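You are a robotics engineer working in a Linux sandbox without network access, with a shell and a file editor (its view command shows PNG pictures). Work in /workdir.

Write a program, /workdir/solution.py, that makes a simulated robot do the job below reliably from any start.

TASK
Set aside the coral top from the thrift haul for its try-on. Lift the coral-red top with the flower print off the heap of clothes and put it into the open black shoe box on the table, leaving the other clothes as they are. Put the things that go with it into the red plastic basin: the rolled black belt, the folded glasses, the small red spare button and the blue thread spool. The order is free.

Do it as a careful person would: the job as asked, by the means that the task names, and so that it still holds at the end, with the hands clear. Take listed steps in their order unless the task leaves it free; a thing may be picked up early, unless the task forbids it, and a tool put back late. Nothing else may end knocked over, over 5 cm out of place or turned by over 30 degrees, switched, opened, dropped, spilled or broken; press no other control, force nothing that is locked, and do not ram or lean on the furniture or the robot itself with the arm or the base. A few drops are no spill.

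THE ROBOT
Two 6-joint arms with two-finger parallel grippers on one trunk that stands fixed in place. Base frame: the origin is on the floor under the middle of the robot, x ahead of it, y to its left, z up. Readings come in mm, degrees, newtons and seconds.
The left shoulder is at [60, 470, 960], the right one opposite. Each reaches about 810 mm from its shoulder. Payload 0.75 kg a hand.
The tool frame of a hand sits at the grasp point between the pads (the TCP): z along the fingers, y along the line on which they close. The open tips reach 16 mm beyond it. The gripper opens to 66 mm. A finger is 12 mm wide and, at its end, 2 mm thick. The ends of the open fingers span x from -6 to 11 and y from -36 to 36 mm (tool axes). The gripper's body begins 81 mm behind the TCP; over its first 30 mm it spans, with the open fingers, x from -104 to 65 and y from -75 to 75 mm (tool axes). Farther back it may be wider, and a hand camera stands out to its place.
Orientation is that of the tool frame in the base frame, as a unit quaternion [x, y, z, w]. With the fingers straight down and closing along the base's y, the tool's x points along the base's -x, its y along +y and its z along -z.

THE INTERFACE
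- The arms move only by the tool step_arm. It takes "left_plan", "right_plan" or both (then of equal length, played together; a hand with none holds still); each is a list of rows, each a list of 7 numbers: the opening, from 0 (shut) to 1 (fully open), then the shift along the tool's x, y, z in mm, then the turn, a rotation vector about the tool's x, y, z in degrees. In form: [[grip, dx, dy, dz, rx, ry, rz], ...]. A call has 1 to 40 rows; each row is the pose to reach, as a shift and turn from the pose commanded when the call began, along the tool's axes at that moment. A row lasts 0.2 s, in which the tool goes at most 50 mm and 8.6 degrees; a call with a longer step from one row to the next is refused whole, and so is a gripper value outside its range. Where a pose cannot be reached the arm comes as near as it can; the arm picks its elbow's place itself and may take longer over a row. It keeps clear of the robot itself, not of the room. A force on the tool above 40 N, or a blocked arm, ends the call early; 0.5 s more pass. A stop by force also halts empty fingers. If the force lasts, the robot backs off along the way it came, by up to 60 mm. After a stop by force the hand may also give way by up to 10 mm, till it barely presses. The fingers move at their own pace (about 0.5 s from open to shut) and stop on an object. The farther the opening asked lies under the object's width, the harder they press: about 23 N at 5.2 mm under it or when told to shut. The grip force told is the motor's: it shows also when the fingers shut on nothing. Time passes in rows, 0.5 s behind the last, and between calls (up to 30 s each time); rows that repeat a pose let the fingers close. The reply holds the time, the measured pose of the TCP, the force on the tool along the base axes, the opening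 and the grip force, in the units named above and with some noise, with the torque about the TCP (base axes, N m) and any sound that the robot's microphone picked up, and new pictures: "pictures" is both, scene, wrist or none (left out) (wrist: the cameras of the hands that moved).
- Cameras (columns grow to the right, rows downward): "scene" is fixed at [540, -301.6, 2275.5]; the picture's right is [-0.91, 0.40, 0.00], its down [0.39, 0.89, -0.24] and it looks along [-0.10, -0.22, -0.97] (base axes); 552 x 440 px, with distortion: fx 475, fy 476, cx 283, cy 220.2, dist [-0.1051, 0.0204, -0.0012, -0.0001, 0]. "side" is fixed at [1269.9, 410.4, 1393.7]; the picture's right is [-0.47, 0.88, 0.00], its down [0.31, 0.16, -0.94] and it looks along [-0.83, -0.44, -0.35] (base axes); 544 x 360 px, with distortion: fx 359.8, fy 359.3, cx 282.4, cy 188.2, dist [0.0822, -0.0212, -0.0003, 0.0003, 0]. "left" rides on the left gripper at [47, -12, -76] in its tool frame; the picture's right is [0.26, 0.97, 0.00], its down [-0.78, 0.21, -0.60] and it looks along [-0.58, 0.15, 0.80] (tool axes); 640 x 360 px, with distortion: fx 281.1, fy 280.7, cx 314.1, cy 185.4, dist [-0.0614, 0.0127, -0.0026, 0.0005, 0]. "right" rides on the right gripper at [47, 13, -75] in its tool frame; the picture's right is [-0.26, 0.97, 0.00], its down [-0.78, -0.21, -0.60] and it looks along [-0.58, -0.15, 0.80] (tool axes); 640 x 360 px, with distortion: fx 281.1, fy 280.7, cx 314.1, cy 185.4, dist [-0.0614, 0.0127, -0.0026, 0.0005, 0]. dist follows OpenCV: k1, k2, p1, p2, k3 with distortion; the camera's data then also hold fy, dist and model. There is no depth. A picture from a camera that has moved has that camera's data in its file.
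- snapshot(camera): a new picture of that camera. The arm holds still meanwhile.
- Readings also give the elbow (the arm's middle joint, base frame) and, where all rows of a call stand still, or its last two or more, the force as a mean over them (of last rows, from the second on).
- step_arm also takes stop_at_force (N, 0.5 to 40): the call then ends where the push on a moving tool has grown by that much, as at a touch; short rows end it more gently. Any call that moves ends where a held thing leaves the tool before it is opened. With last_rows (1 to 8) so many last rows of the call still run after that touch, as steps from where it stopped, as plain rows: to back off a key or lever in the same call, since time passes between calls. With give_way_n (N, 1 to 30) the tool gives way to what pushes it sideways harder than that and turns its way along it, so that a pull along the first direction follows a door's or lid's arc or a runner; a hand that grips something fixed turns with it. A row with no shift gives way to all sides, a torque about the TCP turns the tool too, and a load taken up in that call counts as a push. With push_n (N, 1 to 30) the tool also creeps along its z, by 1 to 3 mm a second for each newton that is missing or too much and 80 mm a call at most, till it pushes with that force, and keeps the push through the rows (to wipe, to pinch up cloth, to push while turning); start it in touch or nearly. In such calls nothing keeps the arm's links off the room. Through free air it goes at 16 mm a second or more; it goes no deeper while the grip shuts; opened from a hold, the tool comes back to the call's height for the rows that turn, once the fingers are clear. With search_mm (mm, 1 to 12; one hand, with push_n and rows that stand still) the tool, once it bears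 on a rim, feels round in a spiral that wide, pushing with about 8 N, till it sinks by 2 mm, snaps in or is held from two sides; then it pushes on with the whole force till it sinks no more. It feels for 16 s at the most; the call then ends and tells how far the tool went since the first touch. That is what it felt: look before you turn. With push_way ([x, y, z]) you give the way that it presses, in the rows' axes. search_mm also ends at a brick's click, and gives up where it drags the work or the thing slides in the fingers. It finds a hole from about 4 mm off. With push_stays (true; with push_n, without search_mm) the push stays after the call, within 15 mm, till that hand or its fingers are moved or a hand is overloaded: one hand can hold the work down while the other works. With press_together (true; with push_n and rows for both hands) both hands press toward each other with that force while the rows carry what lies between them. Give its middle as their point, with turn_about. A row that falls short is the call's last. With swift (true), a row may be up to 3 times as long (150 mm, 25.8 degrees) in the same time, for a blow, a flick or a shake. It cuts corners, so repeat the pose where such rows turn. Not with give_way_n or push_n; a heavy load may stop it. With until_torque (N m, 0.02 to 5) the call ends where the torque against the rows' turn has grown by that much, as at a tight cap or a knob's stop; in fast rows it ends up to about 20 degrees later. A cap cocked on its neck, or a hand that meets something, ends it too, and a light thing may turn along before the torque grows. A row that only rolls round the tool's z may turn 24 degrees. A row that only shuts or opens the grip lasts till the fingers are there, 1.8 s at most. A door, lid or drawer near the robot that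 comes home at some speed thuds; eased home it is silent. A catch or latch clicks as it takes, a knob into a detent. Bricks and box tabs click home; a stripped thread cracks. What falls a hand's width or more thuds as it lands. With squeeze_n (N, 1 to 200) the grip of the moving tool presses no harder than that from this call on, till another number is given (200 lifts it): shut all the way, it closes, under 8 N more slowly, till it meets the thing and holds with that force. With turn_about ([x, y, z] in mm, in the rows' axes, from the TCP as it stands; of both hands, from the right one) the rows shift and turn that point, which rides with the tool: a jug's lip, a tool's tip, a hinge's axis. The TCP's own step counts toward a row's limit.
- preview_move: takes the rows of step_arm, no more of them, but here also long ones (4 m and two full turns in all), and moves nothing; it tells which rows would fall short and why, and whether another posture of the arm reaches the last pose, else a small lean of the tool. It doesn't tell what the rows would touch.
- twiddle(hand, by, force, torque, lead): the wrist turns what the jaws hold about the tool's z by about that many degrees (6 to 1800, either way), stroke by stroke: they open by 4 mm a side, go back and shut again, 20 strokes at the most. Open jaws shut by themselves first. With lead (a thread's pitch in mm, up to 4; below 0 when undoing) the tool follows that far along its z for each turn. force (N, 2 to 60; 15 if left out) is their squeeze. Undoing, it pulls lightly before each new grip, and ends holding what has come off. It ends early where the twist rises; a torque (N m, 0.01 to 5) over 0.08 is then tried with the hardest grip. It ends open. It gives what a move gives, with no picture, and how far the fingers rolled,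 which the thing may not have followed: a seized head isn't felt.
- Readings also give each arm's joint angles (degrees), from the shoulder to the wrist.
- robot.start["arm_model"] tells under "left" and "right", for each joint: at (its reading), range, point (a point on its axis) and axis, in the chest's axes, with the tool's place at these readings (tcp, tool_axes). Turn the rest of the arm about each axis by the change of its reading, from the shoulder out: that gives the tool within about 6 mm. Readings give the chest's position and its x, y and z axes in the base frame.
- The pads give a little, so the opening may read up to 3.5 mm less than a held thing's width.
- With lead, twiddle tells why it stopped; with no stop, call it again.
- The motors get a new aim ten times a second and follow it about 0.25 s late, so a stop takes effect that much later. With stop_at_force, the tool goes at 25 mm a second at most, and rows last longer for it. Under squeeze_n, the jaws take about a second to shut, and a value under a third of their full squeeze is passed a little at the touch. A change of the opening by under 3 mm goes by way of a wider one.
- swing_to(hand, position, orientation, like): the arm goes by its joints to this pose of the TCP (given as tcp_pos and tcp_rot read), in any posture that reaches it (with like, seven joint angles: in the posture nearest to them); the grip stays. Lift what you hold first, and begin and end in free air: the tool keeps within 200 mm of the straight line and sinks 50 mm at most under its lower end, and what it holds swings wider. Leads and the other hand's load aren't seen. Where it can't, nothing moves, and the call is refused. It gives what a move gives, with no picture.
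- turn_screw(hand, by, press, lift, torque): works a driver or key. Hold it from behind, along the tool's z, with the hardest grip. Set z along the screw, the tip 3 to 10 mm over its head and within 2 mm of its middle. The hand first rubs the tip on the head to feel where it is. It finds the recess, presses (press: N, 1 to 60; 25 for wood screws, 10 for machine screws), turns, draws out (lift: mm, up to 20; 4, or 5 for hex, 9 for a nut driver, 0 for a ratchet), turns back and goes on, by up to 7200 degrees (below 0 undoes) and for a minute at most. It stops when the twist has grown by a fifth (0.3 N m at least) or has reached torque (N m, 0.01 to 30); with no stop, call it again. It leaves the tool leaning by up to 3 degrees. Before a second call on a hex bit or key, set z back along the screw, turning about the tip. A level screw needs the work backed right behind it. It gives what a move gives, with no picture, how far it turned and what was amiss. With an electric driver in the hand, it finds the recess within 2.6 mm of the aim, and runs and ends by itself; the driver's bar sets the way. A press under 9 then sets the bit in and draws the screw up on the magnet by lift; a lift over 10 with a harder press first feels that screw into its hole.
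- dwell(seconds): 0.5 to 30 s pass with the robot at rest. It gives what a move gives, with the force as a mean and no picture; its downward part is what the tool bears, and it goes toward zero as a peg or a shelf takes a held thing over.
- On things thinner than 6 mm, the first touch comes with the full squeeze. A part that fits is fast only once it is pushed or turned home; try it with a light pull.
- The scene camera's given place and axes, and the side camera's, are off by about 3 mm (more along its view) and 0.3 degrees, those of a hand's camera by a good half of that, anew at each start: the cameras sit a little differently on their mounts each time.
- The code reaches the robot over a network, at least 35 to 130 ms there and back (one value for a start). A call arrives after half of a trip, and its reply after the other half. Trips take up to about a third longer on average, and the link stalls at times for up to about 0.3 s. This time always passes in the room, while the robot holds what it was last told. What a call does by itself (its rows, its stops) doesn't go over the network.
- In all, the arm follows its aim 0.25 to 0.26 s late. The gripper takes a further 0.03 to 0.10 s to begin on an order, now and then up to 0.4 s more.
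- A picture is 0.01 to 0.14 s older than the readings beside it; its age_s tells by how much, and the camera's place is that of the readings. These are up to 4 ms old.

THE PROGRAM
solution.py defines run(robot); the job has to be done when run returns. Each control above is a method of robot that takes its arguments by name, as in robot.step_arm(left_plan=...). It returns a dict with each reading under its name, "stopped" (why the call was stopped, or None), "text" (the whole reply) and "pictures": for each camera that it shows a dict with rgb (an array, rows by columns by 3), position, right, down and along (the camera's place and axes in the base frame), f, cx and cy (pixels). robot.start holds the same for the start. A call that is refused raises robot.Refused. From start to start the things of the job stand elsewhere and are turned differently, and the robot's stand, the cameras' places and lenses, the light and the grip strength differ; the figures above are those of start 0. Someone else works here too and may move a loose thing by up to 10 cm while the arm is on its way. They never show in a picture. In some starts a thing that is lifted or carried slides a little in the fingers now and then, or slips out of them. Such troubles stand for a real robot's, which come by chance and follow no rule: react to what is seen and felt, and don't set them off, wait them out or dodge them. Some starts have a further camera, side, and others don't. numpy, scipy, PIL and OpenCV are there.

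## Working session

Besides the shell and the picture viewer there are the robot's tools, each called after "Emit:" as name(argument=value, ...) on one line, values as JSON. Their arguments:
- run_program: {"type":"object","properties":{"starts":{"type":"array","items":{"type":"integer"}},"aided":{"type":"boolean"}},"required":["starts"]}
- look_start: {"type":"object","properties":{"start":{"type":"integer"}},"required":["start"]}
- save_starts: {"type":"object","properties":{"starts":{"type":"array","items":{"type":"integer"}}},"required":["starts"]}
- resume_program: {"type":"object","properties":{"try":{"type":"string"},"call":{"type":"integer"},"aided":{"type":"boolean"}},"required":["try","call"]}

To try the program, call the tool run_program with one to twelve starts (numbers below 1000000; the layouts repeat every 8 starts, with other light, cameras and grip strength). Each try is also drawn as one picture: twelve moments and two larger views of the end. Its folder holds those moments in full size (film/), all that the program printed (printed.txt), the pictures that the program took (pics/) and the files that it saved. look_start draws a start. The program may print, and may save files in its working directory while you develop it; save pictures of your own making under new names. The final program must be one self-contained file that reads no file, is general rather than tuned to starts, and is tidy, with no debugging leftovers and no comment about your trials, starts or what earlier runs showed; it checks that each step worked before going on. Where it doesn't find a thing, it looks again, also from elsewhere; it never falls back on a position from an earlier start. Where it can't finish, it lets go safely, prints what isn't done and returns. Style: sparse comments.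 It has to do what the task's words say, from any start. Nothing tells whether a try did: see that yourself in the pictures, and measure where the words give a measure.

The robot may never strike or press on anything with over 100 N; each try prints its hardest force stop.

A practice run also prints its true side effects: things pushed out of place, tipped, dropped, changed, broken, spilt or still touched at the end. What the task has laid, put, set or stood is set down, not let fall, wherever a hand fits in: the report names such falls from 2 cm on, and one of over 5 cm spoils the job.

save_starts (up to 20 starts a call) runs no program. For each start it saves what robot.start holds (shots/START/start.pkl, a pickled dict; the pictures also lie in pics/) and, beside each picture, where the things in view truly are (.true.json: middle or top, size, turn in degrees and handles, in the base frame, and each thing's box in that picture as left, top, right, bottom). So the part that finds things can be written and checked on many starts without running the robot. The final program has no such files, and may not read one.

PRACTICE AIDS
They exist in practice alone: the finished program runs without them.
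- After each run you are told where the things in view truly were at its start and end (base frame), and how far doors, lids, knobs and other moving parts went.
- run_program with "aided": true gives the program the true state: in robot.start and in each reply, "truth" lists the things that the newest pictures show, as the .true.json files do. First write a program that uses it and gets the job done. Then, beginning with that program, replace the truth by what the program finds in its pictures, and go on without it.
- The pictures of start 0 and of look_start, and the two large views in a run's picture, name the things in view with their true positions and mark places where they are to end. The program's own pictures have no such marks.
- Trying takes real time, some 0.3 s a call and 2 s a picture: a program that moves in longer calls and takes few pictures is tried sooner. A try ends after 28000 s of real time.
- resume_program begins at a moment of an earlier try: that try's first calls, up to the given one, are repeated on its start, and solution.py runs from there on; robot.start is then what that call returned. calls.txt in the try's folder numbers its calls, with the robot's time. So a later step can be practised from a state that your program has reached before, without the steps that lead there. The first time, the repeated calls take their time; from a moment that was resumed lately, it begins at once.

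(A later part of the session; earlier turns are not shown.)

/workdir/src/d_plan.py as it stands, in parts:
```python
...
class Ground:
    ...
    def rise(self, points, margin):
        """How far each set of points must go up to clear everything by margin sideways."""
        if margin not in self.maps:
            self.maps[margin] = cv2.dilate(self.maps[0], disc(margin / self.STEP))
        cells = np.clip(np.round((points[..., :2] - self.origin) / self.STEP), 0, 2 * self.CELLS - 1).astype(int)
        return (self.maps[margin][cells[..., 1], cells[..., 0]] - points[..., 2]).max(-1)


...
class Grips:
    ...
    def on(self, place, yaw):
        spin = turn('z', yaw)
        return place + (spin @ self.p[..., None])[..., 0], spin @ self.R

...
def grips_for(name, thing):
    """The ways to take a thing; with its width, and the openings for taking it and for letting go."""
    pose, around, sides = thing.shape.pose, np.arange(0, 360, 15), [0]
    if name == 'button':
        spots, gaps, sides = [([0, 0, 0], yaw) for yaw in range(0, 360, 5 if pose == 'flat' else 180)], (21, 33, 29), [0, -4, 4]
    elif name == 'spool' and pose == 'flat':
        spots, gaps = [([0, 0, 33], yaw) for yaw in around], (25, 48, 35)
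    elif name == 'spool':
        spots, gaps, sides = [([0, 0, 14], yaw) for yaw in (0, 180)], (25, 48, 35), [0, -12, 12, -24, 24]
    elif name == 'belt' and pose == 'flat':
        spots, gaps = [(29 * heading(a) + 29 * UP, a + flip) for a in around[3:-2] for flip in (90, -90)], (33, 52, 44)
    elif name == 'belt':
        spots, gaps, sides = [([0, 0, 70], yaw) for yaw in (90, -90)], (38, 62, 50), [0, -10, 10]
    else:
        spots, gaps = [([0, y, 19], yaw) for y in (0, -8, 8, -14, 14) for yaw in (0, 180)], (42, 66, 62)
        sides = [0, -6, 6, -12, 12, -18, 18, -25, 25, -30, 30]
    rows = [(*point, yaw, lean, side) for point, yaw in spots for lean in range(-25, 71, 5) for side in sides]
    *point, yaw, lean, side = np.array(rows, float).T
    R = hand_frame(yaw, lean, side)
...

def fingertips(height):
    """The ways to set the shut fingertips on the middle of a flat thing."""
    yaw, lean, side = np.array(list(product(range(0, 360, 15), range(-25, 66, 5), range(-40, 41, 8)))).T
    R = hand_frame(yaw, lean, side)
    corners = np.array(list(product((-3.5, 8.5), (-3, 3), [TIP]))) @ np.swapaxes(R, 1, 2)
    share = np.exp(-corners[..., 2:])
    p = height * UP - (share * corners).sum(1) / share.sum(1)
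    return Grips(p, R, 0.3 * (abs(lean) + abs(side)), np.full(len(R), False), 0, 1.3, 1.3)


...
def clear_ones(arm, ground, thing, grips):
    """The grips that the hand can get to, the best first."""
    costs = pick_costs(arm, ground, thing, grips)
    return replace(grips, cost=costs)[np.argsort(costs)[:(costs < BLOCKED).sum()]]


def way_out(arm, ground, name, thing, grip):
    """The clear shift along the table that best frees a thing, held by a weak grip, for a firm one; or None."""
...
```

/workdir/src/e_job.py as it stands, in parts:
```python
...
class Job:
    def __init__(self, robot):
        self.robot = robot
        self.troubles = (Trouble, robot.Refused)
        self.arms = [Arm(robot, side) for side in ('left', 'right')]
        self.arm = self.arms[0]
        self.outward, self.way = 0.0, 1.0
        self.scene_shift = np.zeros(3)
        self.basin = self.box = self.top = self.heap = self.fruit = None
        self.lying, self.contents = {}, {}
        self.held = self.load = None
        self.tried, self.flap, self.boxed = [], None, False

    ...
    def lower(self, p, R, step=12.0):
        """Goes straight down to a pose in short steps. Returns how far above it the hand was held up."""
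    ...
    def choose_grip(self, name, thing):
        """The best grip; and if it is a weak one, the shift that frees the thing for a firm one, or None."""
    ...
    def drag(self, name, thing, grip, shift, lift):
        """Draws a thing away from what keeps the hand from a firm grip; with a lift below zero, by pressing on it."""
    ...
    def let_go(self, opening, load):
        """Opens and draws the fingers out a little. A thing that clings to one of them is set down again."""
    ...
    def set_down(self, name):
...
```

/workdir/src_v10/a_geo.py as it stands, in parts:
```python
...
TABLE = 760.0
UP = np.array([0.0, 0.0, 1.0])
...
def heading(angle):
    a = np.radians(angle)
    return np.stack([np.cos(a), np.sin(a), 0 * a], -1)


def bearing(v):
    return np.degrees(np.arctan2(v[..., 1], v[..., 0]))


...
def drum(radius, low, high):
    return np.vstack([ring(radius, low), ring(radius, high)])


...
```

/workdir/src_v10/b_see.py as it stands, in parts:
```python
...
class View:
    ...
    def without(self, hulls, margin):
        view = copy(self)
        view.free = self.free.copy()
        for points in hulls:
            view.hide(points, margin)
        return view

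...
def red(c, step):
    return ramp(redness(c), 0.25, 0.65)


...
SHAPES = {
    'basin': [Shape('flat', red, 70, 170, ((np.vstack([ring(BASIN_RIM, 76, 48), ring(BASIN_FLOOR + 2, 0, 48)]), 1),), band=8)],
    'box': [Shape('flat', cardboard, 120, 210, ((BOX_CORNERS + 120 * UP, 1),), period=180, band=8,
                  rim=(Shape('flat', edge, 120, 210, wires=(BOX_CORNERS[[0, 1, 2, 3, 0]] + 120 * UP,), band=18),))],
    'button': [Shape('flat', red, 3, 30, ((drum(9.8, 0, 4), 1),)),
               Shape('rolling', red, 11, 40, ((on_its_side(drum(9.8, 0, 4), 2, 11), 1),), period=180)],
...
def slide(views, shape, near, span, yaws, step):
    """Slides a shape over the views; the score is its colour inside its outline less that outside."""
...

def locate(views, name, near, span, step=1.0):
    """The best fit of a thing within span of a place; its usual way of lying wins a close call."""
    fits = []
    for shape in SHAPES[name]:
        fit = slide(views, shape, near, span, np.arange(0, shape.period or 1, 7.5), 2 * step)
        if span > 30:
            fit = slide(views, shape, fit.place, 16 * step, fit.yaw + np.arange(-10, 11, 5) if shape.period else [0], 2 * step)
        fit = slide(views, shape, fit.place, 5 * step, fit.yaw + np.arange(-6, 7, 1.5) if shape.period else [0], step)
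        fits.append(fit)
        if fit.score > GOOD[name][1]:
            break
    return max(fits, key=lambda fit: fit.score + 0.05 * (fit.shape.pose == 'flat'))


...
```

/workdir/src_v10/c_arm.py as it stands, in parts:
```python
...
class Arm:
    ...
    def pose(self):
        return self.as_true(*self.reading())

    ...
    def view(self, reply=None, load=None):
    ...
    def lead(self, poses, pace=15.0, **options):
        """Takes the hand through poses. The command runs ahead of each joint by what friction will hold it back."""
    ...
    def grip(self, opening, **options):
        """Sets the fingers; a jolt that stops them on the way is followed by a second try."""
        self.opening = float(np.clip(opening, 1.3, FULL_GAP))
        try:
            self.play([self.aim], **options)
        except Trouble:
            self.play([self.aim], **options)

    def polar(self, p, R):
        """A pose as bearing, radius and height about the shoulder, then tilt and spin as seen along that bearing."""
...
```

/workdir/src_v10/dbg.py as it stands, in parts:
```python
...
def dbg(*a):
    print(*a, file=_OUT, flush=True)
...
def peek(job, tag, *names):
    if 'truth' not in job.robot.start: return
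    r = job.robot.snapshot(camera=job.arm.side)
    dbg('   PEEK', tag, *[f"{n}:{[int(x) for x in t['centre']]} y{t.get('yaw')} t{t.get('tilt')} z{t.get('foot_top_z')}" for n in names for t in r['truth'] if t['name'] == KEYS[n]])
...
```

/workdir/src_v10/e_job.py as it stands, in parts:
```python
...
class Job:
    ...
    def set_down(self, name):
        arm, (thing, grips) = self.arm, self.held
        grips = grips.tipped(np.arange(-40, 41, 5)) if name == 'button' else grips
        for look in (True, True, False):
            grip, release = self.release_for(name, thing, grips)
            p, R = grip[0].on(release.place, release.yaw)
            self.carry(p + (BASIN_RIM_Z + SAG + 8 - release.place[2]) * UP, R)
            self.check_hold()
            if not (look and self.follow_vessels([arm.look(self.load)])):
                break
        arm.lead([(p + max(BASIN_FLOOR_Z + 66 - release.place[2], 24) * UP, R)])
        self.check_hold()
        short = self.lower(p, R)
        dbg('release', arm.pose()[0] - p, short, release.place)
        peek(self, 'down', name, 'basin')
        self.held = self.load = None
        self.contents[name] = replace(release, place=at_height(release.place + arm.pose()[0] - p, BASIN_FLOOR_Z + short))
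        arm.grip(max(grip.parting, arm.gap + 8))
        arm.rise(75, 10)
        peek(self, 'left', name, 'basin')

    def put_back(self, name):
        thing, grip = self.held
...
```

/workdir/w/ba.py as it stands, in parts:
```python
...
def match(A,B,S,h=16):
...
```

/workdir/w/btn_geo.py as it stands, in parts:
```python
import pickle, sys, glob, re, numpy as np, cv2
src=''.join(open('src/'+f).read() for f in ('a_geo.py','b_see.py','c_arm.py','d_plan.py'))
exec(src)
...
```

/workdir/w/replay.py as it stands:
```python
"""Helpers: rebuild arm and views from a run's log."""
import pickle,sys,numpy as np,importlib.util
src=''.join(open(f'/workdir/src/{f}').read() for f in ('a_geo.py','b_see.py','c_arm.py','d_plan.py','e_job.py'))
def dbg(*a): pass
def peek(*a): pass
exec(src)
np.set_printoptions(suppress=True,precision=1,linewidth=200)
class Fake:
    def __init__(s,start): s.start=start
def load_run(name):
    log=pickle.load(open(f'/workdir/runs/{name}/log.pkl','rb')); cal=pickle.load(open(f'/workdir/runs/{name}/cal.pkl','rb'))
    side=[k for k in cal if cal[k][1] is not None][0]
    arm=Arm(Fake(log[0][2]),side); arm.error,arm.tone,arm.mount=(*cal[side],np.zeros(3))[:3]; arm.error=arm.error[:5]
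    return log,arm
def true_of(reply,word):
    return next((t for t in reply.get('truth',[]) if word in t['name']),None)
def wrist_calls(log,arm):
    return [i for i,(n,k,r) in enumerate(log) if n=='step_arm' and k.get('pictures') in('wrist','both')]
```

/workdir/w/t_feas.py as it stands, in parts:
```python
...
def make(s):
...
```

```bash
cd /workdir/w && python3 - <<'E'
from replay import *
for run,pairs in (('028_start232',[(58,60),(58,70),(70,73)]),('028_start247',[(63,65),(63,77),(77,80)])):
    log,arm=load_run(run)
    for a,b in pairs:
        va,vb=arm.view(log[a][2]|{k:v for k,v in log[a-1][2].items() if k!='pictures'}),arm.view(log[b][2]|{k:v for k,v in log[b-1][2].items() if k!='pictures'})
        t=true_of(log[a][2],'belt'); c=np.array(t['centre'])-16*heading(t['yaw'])
        shows=va.free>va.without([c+drum(40.5,-19,19)],0).free
        out=[]
        for sg in (0.1,2,4,8):
            out.append(np.corrcoef([cv2.GaussianBlur(v.rgb.mean(-1),(0,0),sg)[shows] for v in (va,vb)])[0,1])
        print(run,a,b,np.round(out,2).tolist())
# free cases
for run in ('029_start215','029_start232','029_start247','029_start248','029_start251'):
    log,arm=load_run(run); L=open(f'/workdir/runs/{run}/out.txt').read().split('\n')
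    import re
    for i,l in enumerate(L):
        if l.startswith('likeness') and int(l.split()[-1])>10000:
            b=int(re.match(r'  #(\d+)',L[i-1]).group(1)); a=b-1
            va,vb=arm.view(log[a][2]|{k:v for k,v in log[a-1][2].items() if k!='pictures'}),arm.view(log[b][2])
            t=true_of(log[a][2],'belt'); c=np.array(t['centre'])-16*heading(t['yaw'])
            shows=va.free>va.without([c+drum(40.5,-19,19)],0).free
            print(run,'free',np.round([np.corrcoef([cv2.GaussianBlur(v.rgb.mean(-1),(0,0),sg)[shows] for v in (va,vb)])[0,1] for sg in (0.1,2,4,8)],2).tolist())
E
```

```text
028_start232 58 60 [0.37, 0.32, 0.21, 0.07]
028_start232 58 70 [0.73, 0.7, 0.62, 0.34]
028_start232 70 73 [0.13, 0.12, 0.09, 0.21]
028_start247 63 65 [0.19, 0.12, 0.03, -0.1]
028_start247 63 77 [0.75, 0.72, 0.58, 0.23]
028_start247 77 80 [0.04, 0.06, 0.12, 0.42]
029_start215 free [0.18, 0.22, 0.26, 0.37]
029_start232 free [0.04, 0.06, 0.11, 0.21]
029_start247 free [0.06, 0.11, 0.23, 0.51]
029_start248 free [0.25, 0.38, 0.54, 0.63]
029_start251 free [0.12, 0.17, 0.28, 0.48]
```

```bash
cd /workdir && sed -n '/def release_for/,/def put_back/p' src/e_job.py
```

```text
    def release_for(self, name, thing, grips):
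        spots = spots_in_basin(name, thing, self.basin.place, self.contents, self.outward)
        cost, i, release = best_release(self.arm, self.ground(without=name), thing, grips, spots)
        dbg('plan', name, 'pick', grips.cost[i], self.arm.polar(*grips[i].on(thing.place, thing.yaw)), 'total', cost, 'release', release.place - self.basin.place, self.arm.polar(*grips[i].on(release.place, release.yaw)))
        if not np.isfinite(cost) or release.place[2] > BASIN_RIM_Z - 10:
            raise Trouble('there is no way to set it down in the basin')
        return grips[[i]], release

    def choose_grip(self, name, thing):
        """The best grip; and if it is a weak one, the shift that frees the thing for a firm one, or None."""
        scene = self.arm, self.ground(without=name)
        grips = clear_ones(*scene, thing, grips_for(name, thing))
        if not grips.firm[:1].any():
            for weak in [grips[:1]] + [clear_ones(*scene, thing, fingertips(4))[:12:4]] * (name == 'button'):
                for i in range(len(weak.p)):
                    shift = way_out(*scene, name, thing, weak[i])
                    if shift is not None:
                        return weak[[i]], shift
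        if not len(grips.p):
            raise Trouble('the hand has no way to it')
        if name == 'button' or not grips.firm[0]:
            return grips[:1], None
        grips = grips[grips.firm]
        leans = grips.R[:, 2, 0].round(2)
        few = np.concatenate([np.flatnonzero(leans == lean)[:24] for lean in np.unique(leans)])
        return self.release_for(name, thing, grips[few])[0], None

    def pick(self, name):
        arm = self.arm
        arm.opening = FULL_GAP
        thing, views = self.inspect(name)
        grip, shift = self.choose_grip(name, thing)
        dbg('chosen', name, grip.cost, grip.firm, grip.opening, arm.polar(*grip[0].on(thing.place, thing.yaw)), shift)
        p, R = grip[0].on(thing.place, thing.yaw)
        arm.opening = grip.opening
        self.move(at_height(p, TABLE + thing.body()[:, 2].max() + TIP + 30), R, drop=40, pictures='wrist')
        last = self.without_vessels([arm.view()])
        self.confirm(thing, last, 24)
        thing = replace(thing, place=slide(views + last, thing.shape, thing.place, 6, [thing.yaw], 1.0).place)
        p, R = grip[0].on(thing.place, thing.yaw)
        if not grip.width:
            self.lower(p + 6 * UP, R)
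            if self.touch_down(p):
                raise Trouble('the fingers met something beside it')
            return self.drag(name, thing, grip, shift, -14)
        if name == 'button':
            self.feel_for(p, R, grip)
        elif self.lower(p, R) > (11 if name == 'belt' else 7):
            raise Trouble('the fingers came down on it')
        else:
            self.confirm(thing, self.without_vessels([arm.look()]), 8)
        miss = arm.pose()[0] - p
        dbg('at grip', miss)
        peek(self, 'before grip', name)
        arm.grip(0, squeeze_n=SQUEEZE[name])
        peek(self, 'gripped', name)
        if shift is not None:
            self.check_hold()
            return self.drag(name, thing, grip, shift, 4 if name == 'button' else 1)
        self.check_hold(0.55 * grip.width, min(1.2 * grip.width + 2, grip.opening - 4))
        grip.p[0] += (miss - R[:, 1] * (miss @ R[:, 1])) @ turn('z', thing.yaw)
        if name == 'belt' and thing.shape.pose == 'flat':
            grip.p[0, :2] *= (BELT_OUTER - arm.gap / 2) / length(grip.p[0, :2])
        self.held, self.load, self.lying[name] = (thing, grip), (thing.body() - grip.p[0]) @ grip.R[0], None
        arm.rise(45)
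        peek(self, 'lifted', name)
        self.check_hold()

    def feel_for(self, p, R, grip):
        """Closes on a flat thing to just under its width, and does so again from lower down if the fingers miss its edge."""
        arm, held_up = self.arm, self.lower(p + 6 * UP, R)
        for _ in range(2):
            if held_up or self.touch_down(p):
                raise Trouble('the fingers met something beside it')
            arm.opening = grip.width - 0.7
            with suppress(Trouble):
                arm.play([arm.aim], squeeze_n=200)
                if arm.gap > grip.width - 0.5:
                    return
            arm.grip(grip.opening)
        raise Trouble('the fingers do not feel it')

    def touch_down(self, p):
        """Lowers the fingertips until they just meet something. Tells whether that was sooner than expected."""
        arm, gap, lags = self.arm, self.arm.gap, []
        for _ in range(8):
            lags.append(arm.reading()[0][2] - arm.aim[0][2])
            height, held_up = arm.pose()[0][2] - p[2], lags[-1] - min(lags)
            if held_up > (2.2 if height < 0.8 else 4 if height < 5 else 6) or (height < 5 and abs(arm.gap - gap) > 0.35):
                break
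            arm.play([(arm.aim[0] - 2.5 * UP, arm.aim[1])] * 2)
        dbg('touch', arm.pose()[0] - p)
        return height > 7

    def drag(self, name, thing, grip, shift, lift):
        """Draws a thing away from what keeps the hand from a firm grip; with a lift below zero, by pressing on it."""
        arm, (p, R) = self.arm, self.arm.pose()
        arm.lead([(p + step + lift * UP, R) for step in [0 * shift] * (abs(lift) > 2) + [shift]], 6)
        self.lower(p + shift + UP, R)
        peek(self, 'dragged', name)
        arm.grip(grip.opening)
        self.lying[name] = replace(thing, place=thing.place + shift)
        arm.rise(60, 10)
        peek(self, 'risen', name)

    def let_go(self, opening, load):
        """Opens and draws the fingers out a little. A thing that clings to one of them is set down again."""
        arm, pose = self.arm, self.arm.pose()
        arm.grip(opening)
        for _ in range(4):
            before, (p, R) = arm.look(), arm.pose()
            arm.rise(24, 8, pictures='wrist')
            shows = before.free > before.without([p + load @ R.T], 0).free
            likeness = np.corrcoef([view.rgb[shows].mean(-1) for view in (before, arm.view())])[0, 1]
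            dbg('likeness', likeness, arm.pose()[0] - p, shows.sum())
            if not likeness > 0.9:
                break
            self.lower(*pose)
            self.robot.dwell(seconds=3)
        arm.rise(55, 10)

    def set_down(self, name):
        arm, (thing, grips) = self.arm, self.held
        grips = grips.tipped(np.arange(-40, 41, 5)) if name == 'button' else grips
        for look in (True, True, False):
            grip, release = self.release_for(name, thing, grips)
            p, R = grip[0].on(release.place, release.yaw)
            self.carry(p + (BASIN_RIM_Z + SAG + 8 - release.place[2]) * UP, R)
            self.check_hold()
            if not (look and self.follow_vessels([arm.look(self.load)])):
                break
        arm.lead([(p + max(BASIN_FLOOR_Z + 66 - release.place[2], 24) * UP, R)])
        self.check_hold()
        short = self.lower(p, R)
        dbg('release', arm.pose()[0] - p, short, release.place)
        peek(self, 'down', name, 'basin')
        self.held, self.load, load = None, None, self.load
        self.contents[name] = replace(release, place=at_height(release.place + arm.pose()[0] - p, BASIN_FLOOR_Z + short))
        self.let_go(max(grip.parting, arm.gap + 8), load)
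        peek(self, 'left', name, 'basin')

    def put_back(self, name):
```

```bash
cd /workdir/w && cat > t_cling.py <<'E'
from replay import *
import re,glob
def notred(c,step): return 1-red(c,step)
def fit(view,place,z,colour):
    v=copy(view); v.eye=v.eye-(z-TABLE)*UP
    f=slide([v],replace(SHAPES['belt'][0],colour=colour),place,12,[0],1.0); return round(float(f.score),2)
for run in sorted(x.split('/')[-1] for x in glob.glob('/workdir/runs/029_*')):
    log,arm=load_run(run); L=open(f'/workdir/runs/{run}/out.txt').read().split('\n')
    for i,l in enumerate(L):
        if l.startswith('likeness') and int(l.split()[-1])>10000:
            b=int(re.match(r'  #(\d+)',L[i-1]).group(1)); a=b-1
            va,vb=arm.view(log[a][2]|{k:v for k,v in log[a-1][2].items() if k!='pictures'}),arm.view(log[b][2])
            t=true_of(log[a][2],'belt'); c=np.array(t['centre'])-16*heading(t['yaw'])
            print(run,*[f"| {col.__name__} clinging: floor {fit(va,c,765-22,col)} up {fit(va,c,765,col)}; free: floor {fit(vb,c,765,col)} up {fit(vb,c,787,col)}" for col in (black,notred)])
for run,b,z in (('028_start232',73,830),('028_start247',80,832)):
    log,arm=load_run(run); v=arm.view(log[b][2]|{k:v for k,v in log[b-1][2].items() if k!='pictures'})
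    t=true_of(log[b][2],'belt'); c=np.array(t['centre'])-16*heading(t['yaw'])
    print(run,*[f"| {col.__name__} clinging: lower {fit(v,c,z-22,col)} up {fit(v,c,z,col)}" for col in (black,notred)])
E
python3 t_cling.py
```

```text
029_start215 | black clinging: floor 0.04 up 0.26; free: floor 0.33 up 0.18 | notred clinging: floor 0.23 up 0.65; free: floor 0.59 up 0.25
029_start232 | black clinging: floor 0.16 up 0.21; free: floor 0.16 up 0.09 | notred clinging: floor 0.19 up 0.49; free: floor 0.53 up 0.21
029_start247 | black clinging: floor 0.21 up 0.28; free: floor 0.34 up 0.18 | notred clinging: floor 0.19 up 0.46; free: floor 0.35 up 0.44
029_start248 | black clinging: floor 0.11 up 0.23; free: floor 0.41 up 0.25 | notred clinging: floor 0.23 up 0.52; free: floor 0.57 up 0.38
029_start251 | black clinging: floor 0.26 up 0.44; free: floor 0.63 up 0.16 | notred clinging: floor 0.28 up 0.54; free: floor 0.67 up 0.26
029_start252 | black clinging: floor 0.17 up 0.33; free: floor 0.54 up 0.23 | notred clinging: floor 0.37 up 0.61; free: floor 0.63 up 0.37
028_start232 | black clinging: lower 0.24 up 0.63 | notred clinging: lower 0.22 up 0.48
028_start247 | black clinging: lower 0.27 up 0.64 | notred clinging: lower 0.3 up 0.62
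```

```bash
cd /workdir && python3 - <<'E'
import sys; sys.path.insert(0,'w'); from ed import sub
s=open('src/e_job.py').read()
a=s.index('    def choose_grip('); b=s.index("        if not len(grips.p):")
sub('e_job.py',s[a:b],'''    def choose_grip(self, name, thing):
        """The best grip; and if it is a weak one, the shift that frees the thing for a firm one, or None."""
        arm, ground = self.arm, self.ground(without=name)
        grips = clear_ones(arm, ground, thing, grips_for(name, thing))
        if not grips.firm[:1].any():
            weak = clear_ones(arm, ground, thing, fingertips())[:24:4] if name == 'button' else grips[:1]
            for i in range(len(weak.p)):
                if (shift := way_out(arm, ground, name, thing, weak[i])) is not None:
                    return weak[[i]], shift
''')
s=open('src/e_job.py').read()
a=s.index('    def drag(self'); b=s.index('    def set_down(')
sub('e_job.py',s[a:b],'''    def drag(self, name, thing, grip, shift):
        """Draws a thing away from what keeps the hand from a firm grip: the button by pressing on it, others in the fingers."""
        arm, (p, R) = self.arm, self.arm.pose()
        arm.lead([(p + step, R) for step in ([-14 * UP, shift - 14 * UP] if name == 'button' else [shift + UP])], 6)
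        self.lower(p + shift + UP, R)
        peek(self, 'dragged', name)
        arm.grip(grip.opening)
        self.lying[name] = replace(thing, place=thing.place + shift)
        arm.rise(60, 10)
        peek(self, 'risen', name)

    def leave_belt(self, belt):
        """Draws the finger out of the belt's hole. If the belt clings to it, it is set down again and pushed off."""
        arm, (p, R) = self.arm, self.arm.pose()
        for _ in range(4):
            arm.rise(24, 8, pictures='wrist')
            stayed, came_along = (score_above(arm.view(), belt, rise) for rise in (0, arm.pose()[0][2] - p[2]))
            dbg('leave', stayed, came_along, arm.pose()[0] - p)
            if stayed > came_along:
                break
            self.lower(p, R)
            arm.grip(arm.opening + 4)

''')
sub('e_job.py','''        self.held, self.load, load = None, None, self.load
''','''        self.held = self.load = None
''')
sub('e_job.py','''        self.let_go(max(grip.parting, arm.gap + 8), load)
''','''        arm.grip(max(grip.parting, arm.gap + 8))
        if name == 'belt' and thing.shape.pose == 'flat':
            self.leave_belt(self.contents[name])
        arm.rise(75, 10)
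''')
sub('e_job.py','''            return self.drag(name, thing, grip, shift, -14)
''','''            return self.drag(name, thing, grip, shift)
''')
sub('e_job.py','''            return self.drag(name, thing, grip, shift, 4 if name == 'button' else 1)
''','''            return self.drag(name, thing, grip, shift)
''')
sub('d_plan.py','''def fingertips(height):
    """The ways to set the shut fingertips on the middle of a flat thing."""''','''def fingertips():
    """The ways to set the shut fingertips on the middle of the button."""''')
sub('d_plan.py','''    p = height * UP - (share''','''    p = 4 * UP - (share''')
sub('d_plan.py','''for a in around[3:-2] for flip''','''for a in range(54, 307, 36) for flip''')
sub('d_plan.py','''    pose, around, sides = thing.shape.pose, np.arange(0, 360, 15), [0]''','''    pose, sides = thing.shape.pose, [0]''')
sub('d_plan.py','''for yaw in around], (25, 48, 35)''','''for yaw in range(0, 360, 15)], (25, 48, 35)''')
sub('b_see.py','''def locate(views, name''','''def score_above(view, thing, rise):
    """How well a view shows a thing at its place, but higher by rise."""
    view = copy(view)
    view.eye = view.eye - (thing.place[2] + rise - TABLE) * UP
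    return slide([view], thing.shape, thing.place, 12, [thing.yaw], 1.0).score


def locate(views, name''')
E
cd w && time python3 t_chain.py 30 button belt; python3 - <<'E'
from t_feas import *
for s in (0,7,5):
    job=make(s); t=job.lying['button']
    for d in ([0,0,0],[2,2,0],[-2,2,0],[2,-2,0],[-3,-3,0]):
        t0=time.time(); t2=replace(t,place=t.place+d); g,sh=job.choose_grip('button',t2); print(s,d,g.cost,g.firm,g.opening,job.arm.polar(*g[0].on(t2.place,t2.yaw)),sh,round(time.time()-t0,1))
for s in (0,9,10,3,12,5,14,7):
    job=make(s); t=job.lying['belt']; t=replace(t,place=t.place-16*heading(t.yaw),tail=SHAPES['buckle'][0].wires); job.lying.pop('button')
    replay.dbg=lambda *a: print(s,*a); g,sh=job.choose_grip('belt',t); print(s,'az',round(bearing(g.p[0])))
E
```

```text
0 button N 1 (754,-679|725,192); S 2 (735,-699|713,168) (734,-687|708,171); ok 9; pok 18
9 button ok 30
10 button ok 30
3 button ok 23; pok 7
12 button ok 29; pok 1
5 button ok 23; pok 7
14 button ok 24; pok 6
7 button ok 15; pok 15
0 belt ok 30
9 belt ok 30
10 belt ok 30
3 belt ok 30
12 belt ok 30
5 belt ok 30
14 belt ok 30
7 belt ok 30
0 [0, 0, 0] [12.3] [False] 1.3 [-16.8 624.4 779.9  -9.9 -13.5  71.5] [-38.6  46.    0. ] 0.7
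0 [2, 2, 0] [10.2] [False] 1.3 [-16.5 626.2 779.9  -5.3 -15.1  70.5] [-38.6  46.    0. ] 0.7
0 [-2, 2, 0] [12.] [False] 1.3 [-16.7 621.9 779.9  -9.9 -13.5  71.4] [-38.6  46.    0. ] 0.7
0 [2, -2, 0] [12.6] [False] 1.3 [-17.  626.9 779.9  -9.8 -13.6  71.7] [-38.6  46.    0. ] 0.7
0 [-3, -3, 0] [15.9] [False] 1.3 [-17.1 621.2 779.8 -21.3 -14.8  58.2] [-38.6  46.    0. ] 0.7
7 [0, 0, 0] [6.4] [False] 1.3 [-15.4 617.8 779.9  -7.2 -14.3  63.4] [-34.5  28.9   0. ] 0.7
7 [2, 2, 0] [6.3] [False] 1.3 [-15.2 618.4 779.9  -3.3 -15.7  78.2] [-39.   22.5   0. ] 0.8
7 [-2, 2, 0] [6.] [False] 1.3 [-15.3 614.5 779.9  -3.3 -15.7  78.3] [-39.   22.5   0. ] 0.7
7 [2, -2, 0] [6.7] [False] 1.3 [-15.5 620.3 779.9  -7.1 -14.3  63.5] [-46.   38.6   0. ] 0.7
7 [-3, -3, 0] [9.] [False] 1.3 [-15.7 614.9 779.9  -3.1 -15.7  78.7] [-25.7  70.5   0. ] 0.8
5 [0, 0, 0] [7.4] [False] 1.3 [-17.1 489.5 779.6 -20.6  12.3 -30.9] [22.5 39.   0. ] 0.7
5 [2, 2, 0] [7.3] [False] 1.3 [-16.7 490.1 779.6 -23.    6.7 -16.3] [28.9 34.5  0. ] 0.7
5 [-2, 2, 0] [7.4] [False] 1.3 [-17.  487.  779.6 -20.6  12.4 -31. ] [28.9 34.5  0. ] 0.7
5 [2, -2, 0] [7.4] [False] 1.3 [-17.3 492.  779.6 -20.6  12.3 -30.7] [22.5 39.   0. ] 0.7
5 [-3, -3, 0] [7.4] [False] 1.3 [-17.6 487.5 779.6 -20.7  12.2 -30.4] [28.9 34.5  0. ] 0.7
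0 plan belt pick 2.510542971835368 [  9.6 533.1 795.    0.   -0.  132.4] total 3.6303671905853676 release [10.3 19.4  5. ] [-28.1 562.5 800.    0.   -0.  145. ]
0 az -95
9 plan belt pick 0.7307333340210929 [ 34.1 499.2 795.    0.   -0.  -59.1] total 2.223324155539845 release [  0.4 -22.    5. ] [  1.7 572.  800.    0.   -0.    0.3]
9 az -59
10 plan belt pick 0.03706383870654495 [ 37.8 439.6 795.    0.   -0.  -12.8] total 1.311819698081545 release [ -1.7 -21.9   5. ] [ -4.4 540.2 800.    0.   -0.  -35. ]
10 az -95
3 plan belt pick 5.529197179141436 [ 36.5 448.9 795.5  -1.2 -20.   -3.5] total 12.453279419039468 release [-2.3 21.9  6.1] [ 16.  619.9 801.6 -14.2 -14.1 -45.1]
3 az -89
12 plan belt pick 0.11298700284640117 [ 35.6 443.9 795.    0.   -0.   22.4] total 2.1792108728350117 release [  0.4 -22.    5. ] [  1.7 573.1 800.    0.   -0.   -1.7]
12 az 49
5 plan belt pick 3.8820720743662815 [  8.3 607.  795.3   6.3  -7.8  38.7] total 5.038361530216793 release [-10.3 -19.4   5. ] [-27.9 598.9 800.3  -5.7  -8.2 -35.1]
5 az -93
14 plan belt pick 0.0002686862380257282 [ 36.9 547.8 795.    0.   -0.    1.1] total 1.4664486375041406 release [  0.4 -22.    5. ] [  1.7 572.  800.    0.   -0.    0.3]
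14 az -59
7 plan belt pick 1.671093758680156 [  1.9 499.  794.5   4.4   9.  -25.9] total 4.140421371435711 release [-13.6 -17.3   5. ] [-27.9 595.3 799.5  -7.1  -7.1 134.9]
7 az -83
real	1m7.961s
user	2m3.494s
sys	0m6.364s
```

```bash
cd /workdir && cat > src/var.py <<'E'
VARIANTS = {}
Job.fill_box = lambda self: None
_leave = Job.leave_belt
def _leave2(self, belt):
    if self.arm.side == 'left':
        self.arm.grip(26)
    _leave(self, belt)
    self.arm.grip(44) if self.arm.opening < 44 else None
Job.leave_belt = _leave2
E
./build.sh a_geo.py b_see.py c_arm.py d_plan.py e_job.py dbg.py var.py
```

```text
built
```

Emit:
run_program(starts=[256,261,263,264,269,271,259,272], aided=true)

```text
start 256: the program ran to its end; ended at 274 s after 163 calls; force stops 0; side effects: none; picture: runs/030_start256/film.png
truly, at the start (base frame, mm): rolled belt middle [618.0, -369.0, 779.0], turned -38.0 degrees; red plastic basin middle [573.0, -743.0, 798.0], turned -135.0 degrees; folded glasses middle [542.0, -523.0, 781.0], turned -128.0 degrees; button middle [659.0, -653.0, 762.0], turned 99.0 degrees; thread spool middle [674.0, -583.0, 781.0], turned -72.0 degrees; coral print fleece top middle [44.0, -1079.0, 850.0], its own corners (two of the hem, then the upper outer ends) [[209.0, -1053.0, 842.0], [213.0, -1072.0, 830.0], [159.0, -1101.0, 851.0], [155.0, -1085.0, 853.0]], the middle of its top edge [48.0, -1196.0, 816.0], 33% lying open; shoe box middle [334.0, -714.0, 820.0], turned -136.0 degrees
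truly, at the end (base frame, mm): rolled belt middle [550.0, -734.0, 783.0], turned 76.0 degrees; red plastic basin middle [569.0, -744.0, 798.0], turned -136.0 degrees; folded glasses middle [568.0, -744.0, 821.0], turned 100.0 degrees; thread spool middle [611.0, -728.0, 785.0], turned -42.0 degrees; coral print fleece top middle [44.0, -1079.0, 850.0], its own corners (two of the hem, then the upper outer ends) [[209.0, -1053.0, 842.0], [213.0, -1072.0, 830.0], [159.0, -1101.0, 851.0], [155.0, -1085.0, 853.0]], the middle of its top edge [48.0, -1196.0, 816.0], 33% lying open; shoe box middle [334.0, -714.0, 820.0], turned -136.0 degrees
Not done: the top into the box.

start 261: the program ran to its end; ended at 246 s after 157 calls; force stops 0; side effects: none; picture: runs/030_start261/film.png
truly, at the start (base frame, mm): rolled belt middle [670.0, -415.0, 779.0], turned -133.0 degrees; red plastic basin middle [573.0, -743.0, 798.0], turned -135.0 degrees; folded glasses middle [462.0, -460.0, 781.0], turned -148.0 degrees; button middle [523.0, -615.0, 762.0], turned -93.0 degrees; thread spool middle [640.0, -568.0, 781.0], turned 60.0 degrees; coral print fleece top middle [44.0, -1079.0, 850.0], its own corners (two of the hem, then the upper outer ends) [[209.0, -1053.0, 842.0], [213.0, -1072.0, 830.0], [159.0, -1101.0, 851.0], [155.0, -1085.0, 853.0]], the middle of its top edge [48.0, -1196.0, 816.0], 33% lying open; shoe box middle [334.0, -714.0, 820.0], turned -136.0 degrees
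truly, at the end (base frame, mm): rolled belt middle [555.0, -755.0, 784.0], turned 143.0 degrees; red plastic basin middle [571.0, -743.0, 798.0], turned -135.0 degrees; folded glasses middle [569.0, -742.0, 824.0], turned 141.0 degrees; thread spool middle [577.0, -699.0, 785.0], turned 150.0 degrees; coral print fleece top middle [44.0, -1079.0, 850.0], its own corners (two of the hem, then the upper outer ends) [[209.0, -1053.0, 842.0], [213.0, -1072.0, 830.0], [159.0, -1101.0, 851.0], [155.0, -1085.0, 853.0]], the middle of its top edge [48.0, -1196.0, 816.0], 33% lying open; shoe box middle [334.0, -713.0, 820.0], turned -136.0 degrees
Not done: the top into the box.

start 263: the program ran to its end; ended at 347 s after 206 calls; force stops 0; side effects: none; picture: runs/030_start263/film.png
truly, at the start (base frame, mm): rolled belt middle [582.0, -432.0, 779.0], turned -24.0 degrees; red plastic basin middle [573.0, -743.0, 798.0], turned -135.0 degrees; folded glasses middle [460.0, -530.0, 781.0], turned 136.0 degrees; button middle [655.0, -637.0, 762.0], turned 33.0 degrees; thread spool middle [664.0, -520.0, 781.0], turned 166.0 degrees; coral print fleece top middle [44.0, -1079.0, 850.0], its own corners (two of the hem, then the upper outer ends) [[209.0, -1053.0, 842.0], [213.0, -1072.0, 830.0], [159.0, -1101.0, 851.0], [155.0, -1085.0, 853.0]], the middle of its top edge [48.0, -1196.0, 816.0], 33% lying open; shoe box middle [334.0, -714.0, 820.0], turned -136.0 degrees
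truly, at the end (base frame, mm): rolled belt middle [585.0, -705.0, 783.0], turned 93.0 degrees; red plastic basin middle [592.0, -712.0, 798.0], turned -118.0 degrees; folded glasses middle [595.0, -702.0, 821.0], turned -42.0 degrees; button middle [615.0, -667.0, 766.0], turned 8.0 degrees; thread spool middle [556.0, -739.0, 822.0], turned 50.0 degrees; coral print fleece top middle [44.0, -1079.0, 850.0], its own corners (two of the hem, then the upper outer ends) [[209.0, -1053.0, 842.0], [213.0, -1072.0, 830.0], [159.0, -1101.0, 851.0], [155.0, -1085.0, 853.0]], the middle of its top edge [48.0, -1196.0, 816.0], 33% lying open; shoe box middle [334.0, -713.0, 820.0], turned -136.0 degrees
belt: stopped in row 6 (right hand): the held thing left the tool; the commanded pose is now the measured one
belt: stopped in row 18 (right hand): the held thing left the tool; the commanded pose is now the measured one
Not done: the top into the box.

start 264: the program ran to its end; ended at 244 s after 153 calls; force stops 0; side effects: none; picture: runs/030_start264/film.png
truly, at the start (base frame, mm): rolled belt middle [618.0, -369.0, 779.0], turned -38.0 degrees; red plastic basin middle [573.0, -743.0, 798.0], turned -135.0 degrees; folded glasses middle [542.0, -523.0, 781.0], turned -128.0 degrees; button middle [659.0, -653.0, 762.0], turned 99.0 degrees; thread spool middle [674.0, -583.0, 781.0], turned -72.0 degrees; coral print fleece top middle [44.0, -1079.0, 850.0], its own corners (two of the hem, then the upper outer ends) [[209.0, -1053.0, 842.0], [213.0, -1072.0, 830.0], [159.0, -1101.0, 851.0], [155.0, -1085.0, 853.0]], the middle of its top edge [48.0, -1196.0, 816.0], 33% lying open; shoe box middle [335.0, -714.0, 820.0], turned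 -136.0 degrees
truly, at the end (base frame, mm): rolled belt middle [552.0, -740.0, 784.0], turned 83.0 degrees; red plastic basin middle [572.0, -743.0, 798.0], turned -135.0 degrees; folded glasses middle [566.0, -748.0, 823.0], turned 122.0 degrees; button middle [602.0, -766.0, 766.0], turned 26.0 degrees; thread spool middle [614.0, -727.0, 785.0], turned -52.0 degrees; coral print fleece top middle [44.0, -1079.0, 850.0], its own corners (two of the hem, then the upper outer ends) [[209.0, -1053.0, 842.0], [213.0, -1072.0, 830.0], [159.0, -1101.0, 851.0], [155.0, -1085.0, 853.0]], the middle of its top edge [48.0, -1196.0, 816.0], 33% lying open; shoe box middle [335.0, -714.0, 820.0], turned -136.0 degrees
Not done: the top into the box.

start 269: the program ran to its end; ended at 239 s after 149 calls; force stops 0; side effects: none; picture: runs/030_start269/film.png
truly, at the start (base frame, mm): rolled belt middle [670.0, -415.0, 779.0], turned -133.0 degrees; red plastic basin middle [573.0, -743.0, 798.0], turned -135.0 degrees; folded glasses middle [463.0, -460.0, 781.0], turned -148.0 degrees; button middle [523.0, -615.0, 762.0], turned -93.0 degrees; thread spool middle [640.0, -568.0, 781.0], turned 60.0 degrees; coral print fleece top middle [44.0, -1079.0, 850.0], its own corners (two of the hem, then the upper outer ends) [[209.0, -1053.0, 842.0], [213.0, -1072.0, 830.0], [159.0, -1101.0, 851.0], [155.0, -1085.0, 853.0]], the middle of its top edge [48.0, -1196.0, 816.0], 33% lying open; shoe box middle [335.0, -714.0, 820.0], turned -136.0 degrees
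truly, at the end (base frame, mm): rolled belt middle [553.0, -751.0, 783.0], turned 123.0 degrees; red plastic basin middle [573.0, -743.0, 798.0], turned -135.0 degrees; folded glasses middle [570.0, -746.0, 821.0], turned 132.0 degrees; button middle [602.0, -717.0, 766.0], turned -124.0 degrees; thread spool middle [581.0, -697.0, 785.0], turned 121.0 degrees; coral print fleece top middle [44.0, -1079.0, 850.0], its own corners (two of the hem, then the upper outer ends) [[209.0, -1053.0, 842.0], [213.0, -1072.0, 830.0], [159.0, -1101.0, 851.0], [155.0, -1085.0, 853.0]], the middle of its top edge [48.0, -1196.0, 816.0], 33% lying open; shoe box middle [335.0, -714.0, 820.0], turned -136.0 degrees
Not done: the top into the box.

start 271: the program ran to its end; ended at 302 s after 175 calls; force stops 0; side effects: none; picture: runs/030_start271/film.png
truly, at the start (base frame, mm): rolled belt middle [582.0, -432.0, 779.0], turned -24.0 degrees; red plastic basin middle [573.0, -743.0, 798.0], turned -135.0 degrees; folded glasses middle [460.0, -530.0, 781.0], turned 136.0 degrees; button middle [656.0, -637.0, 762.0], turned 33.0 degrees; thread spool middle [664.0, -520.0, 781.0], turned 166.0 degrees; coral print fleece top middle [44.0, -1079.0, 850.0], its own corners (two of the hem, then the upper outer ends) [[209.0, -1053.0, 842.0], [213.0, -1072.0, 830.0], [159.0, -1101.0, 851.0], [155.0, -1085.0, 853.0]], the middle of its top edge [48.0, -1196.0, 816.0], 33% lying open; shoe box middle [335.0, -714.0, 820.0], turned -136.0 degrees
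truly, at the end (base frame, mm): rolled belt middle [565.0, -721.0, 783.0], turned -178.0 degrees; red plastic basin middle [573.0, -742.0, 798.0], turned -135.0 degrees; folded glasses middle [578.0, -734.0, 822.0], turned 137.0 degrees; button middle [573.0, -782.0, 766.0], turned -101.0 degrees; thread spool middle [537.0, -768.0, 785.0], turned 27.0 degrees; coral print fleece top middle [44.0, -1079.0, 850.0], its own corners (two of the hem, then the upper outer ends) [[209.0, -1053.0, 842.0], [213.0, -1072.0, 830.0], [159.0, -1101.0, 851.0], [155.0, -1085.0, 853.0]], the middle of its top edge [48.0, -1196.0, 816.0], 33% lying open; shoe box middle [335.0, -714.0, 820.0], turned -136.0 degrees
belt: it has moved
Not done: the top into the box.

start 259: the program ran to its end; ended at 253 s after 162 calls; force stops 0; side effects: none; picture: runs/030_start259/film.png
truly, at the start (base frame, mm): rolled belt middle [418.0, 770.0, 779.0], turned 33.0 degrees; red plastic basin middle [672.0, 644.0, 798.0], turned -45.0 degrees; folded glasses middle [378.0, 612.0, 781.0], turned -66.0 degrees; button middle [540.0, 591.0, 762.0], turned 20.0 degrees; thread spool middle [610.0, 820.0, 781.0], turned 63.0 degrees; coral print fleece top middle [1008.0, 114.0, 850.0], its own corners (two of the hem, then the upper outer ends) [[982.0, 280.0, 842.0], [1001.0, 283.0, 830.0], [1030.0, 230.0, 851.0], [1015.0, 226.0, 853.0]], the middle of its top edge [1125.0, 119.0, 816.0], 33% lying open; shoe box middle [643.0, 405.0, 820.0], turned -46.0 degrees
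truly, at the end (base frame, mm): rolled belt middle [682.0, 657.0, 784.0], turned -30.0 degrees; red plastic basin middle [672.0, 644.0, 798.0], turned -45.0 degrees; folded glasses middle [669.0, 639.0, 822.0], turned 58.0 degrees; button middle [668.0, 682.0, 766.0], turned -58.0 degrees; thread spool middle [695.0, 604.0, 785.0], turned -7.0 degrees; coral print fleece top middle [1008.0, 114.0, 850.0], its own corners (two of the hem, then the upper outer ends) [[982.0, 280.0, 842.0], [1001.0, 283.0, 830.0], [1030.0, 230.0, 851.0], [1015.0, 226.0, 853.0]], the middle of its top edge [1125.0, 119.0, 816.0], 33% lying open; shoe box middle [643.0, 405.0, 820.0], turned -46.0 degrees
Not done: the top into the box.

start 272: the program ran to its end; ended at 263 s after 149 calls; force stops 0; side effects: none; picture: runs/030_start272/film.png
truly, at the start (base frame, mm): rolled belt middle [618.0, -369.0, 779.0], turned -38.0 degrees; red plastic basin middle [573.0, -743.0, 798.0], turned -135.0 degrees; folded glasses middle [542.0, -523.0, 781.0], turned -128.0 degrees; button middle [659.0, -653.0, 762.0], turned 99.0 degrees; thread spool middle [674.0, -583.0, 781.0], turned -72.0 degrees; coral print fleece top middle [44.0, -1079.0, 850.0], its own corners (two of the hem, then the upper outer ends) [[209.0, -1053.0, 842.0], [213.0, -1072.0, 830.0], [159.0, -1101.0, 851.0], [155.0, -1085.0, 853.0]], the middle of its top edge [48.0, -1196.0, 816.0], 33% lying open; shoe box middle [335.0, -714.0, 820.0], turned -136.0 degrees
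truly, at the end (base frame, mm): rolled belt middle [559.0, -757.0, 784.0], turned 155.0 degrees; red plastic basin middle [573.0, -743.0, 798.0], turned -135.0 degrees; folded glasses middle [575.0, -742.0, 826.0], turned 111.0 degrees; thread spool middle [548.0, -696.0, 785.0], turned 48.0 degrees; coral print fleece top middle [44.0, -1079.0, 850.0], its own corners (two of the hem, then the upper outer ends) [[209.0, -1053.0, 842.0], [213.0, -1072.0, 830.0], [159.0, -1101.0, 851.0], [155.0, -1085.0, 853.0]], the middle of its top edge [48.0, -1196.0, 816.0], 33% lying open; shoe box middle [335.0, -714.0, 820.0], turned -136.0 degrees
Not done: the top into the box.
```

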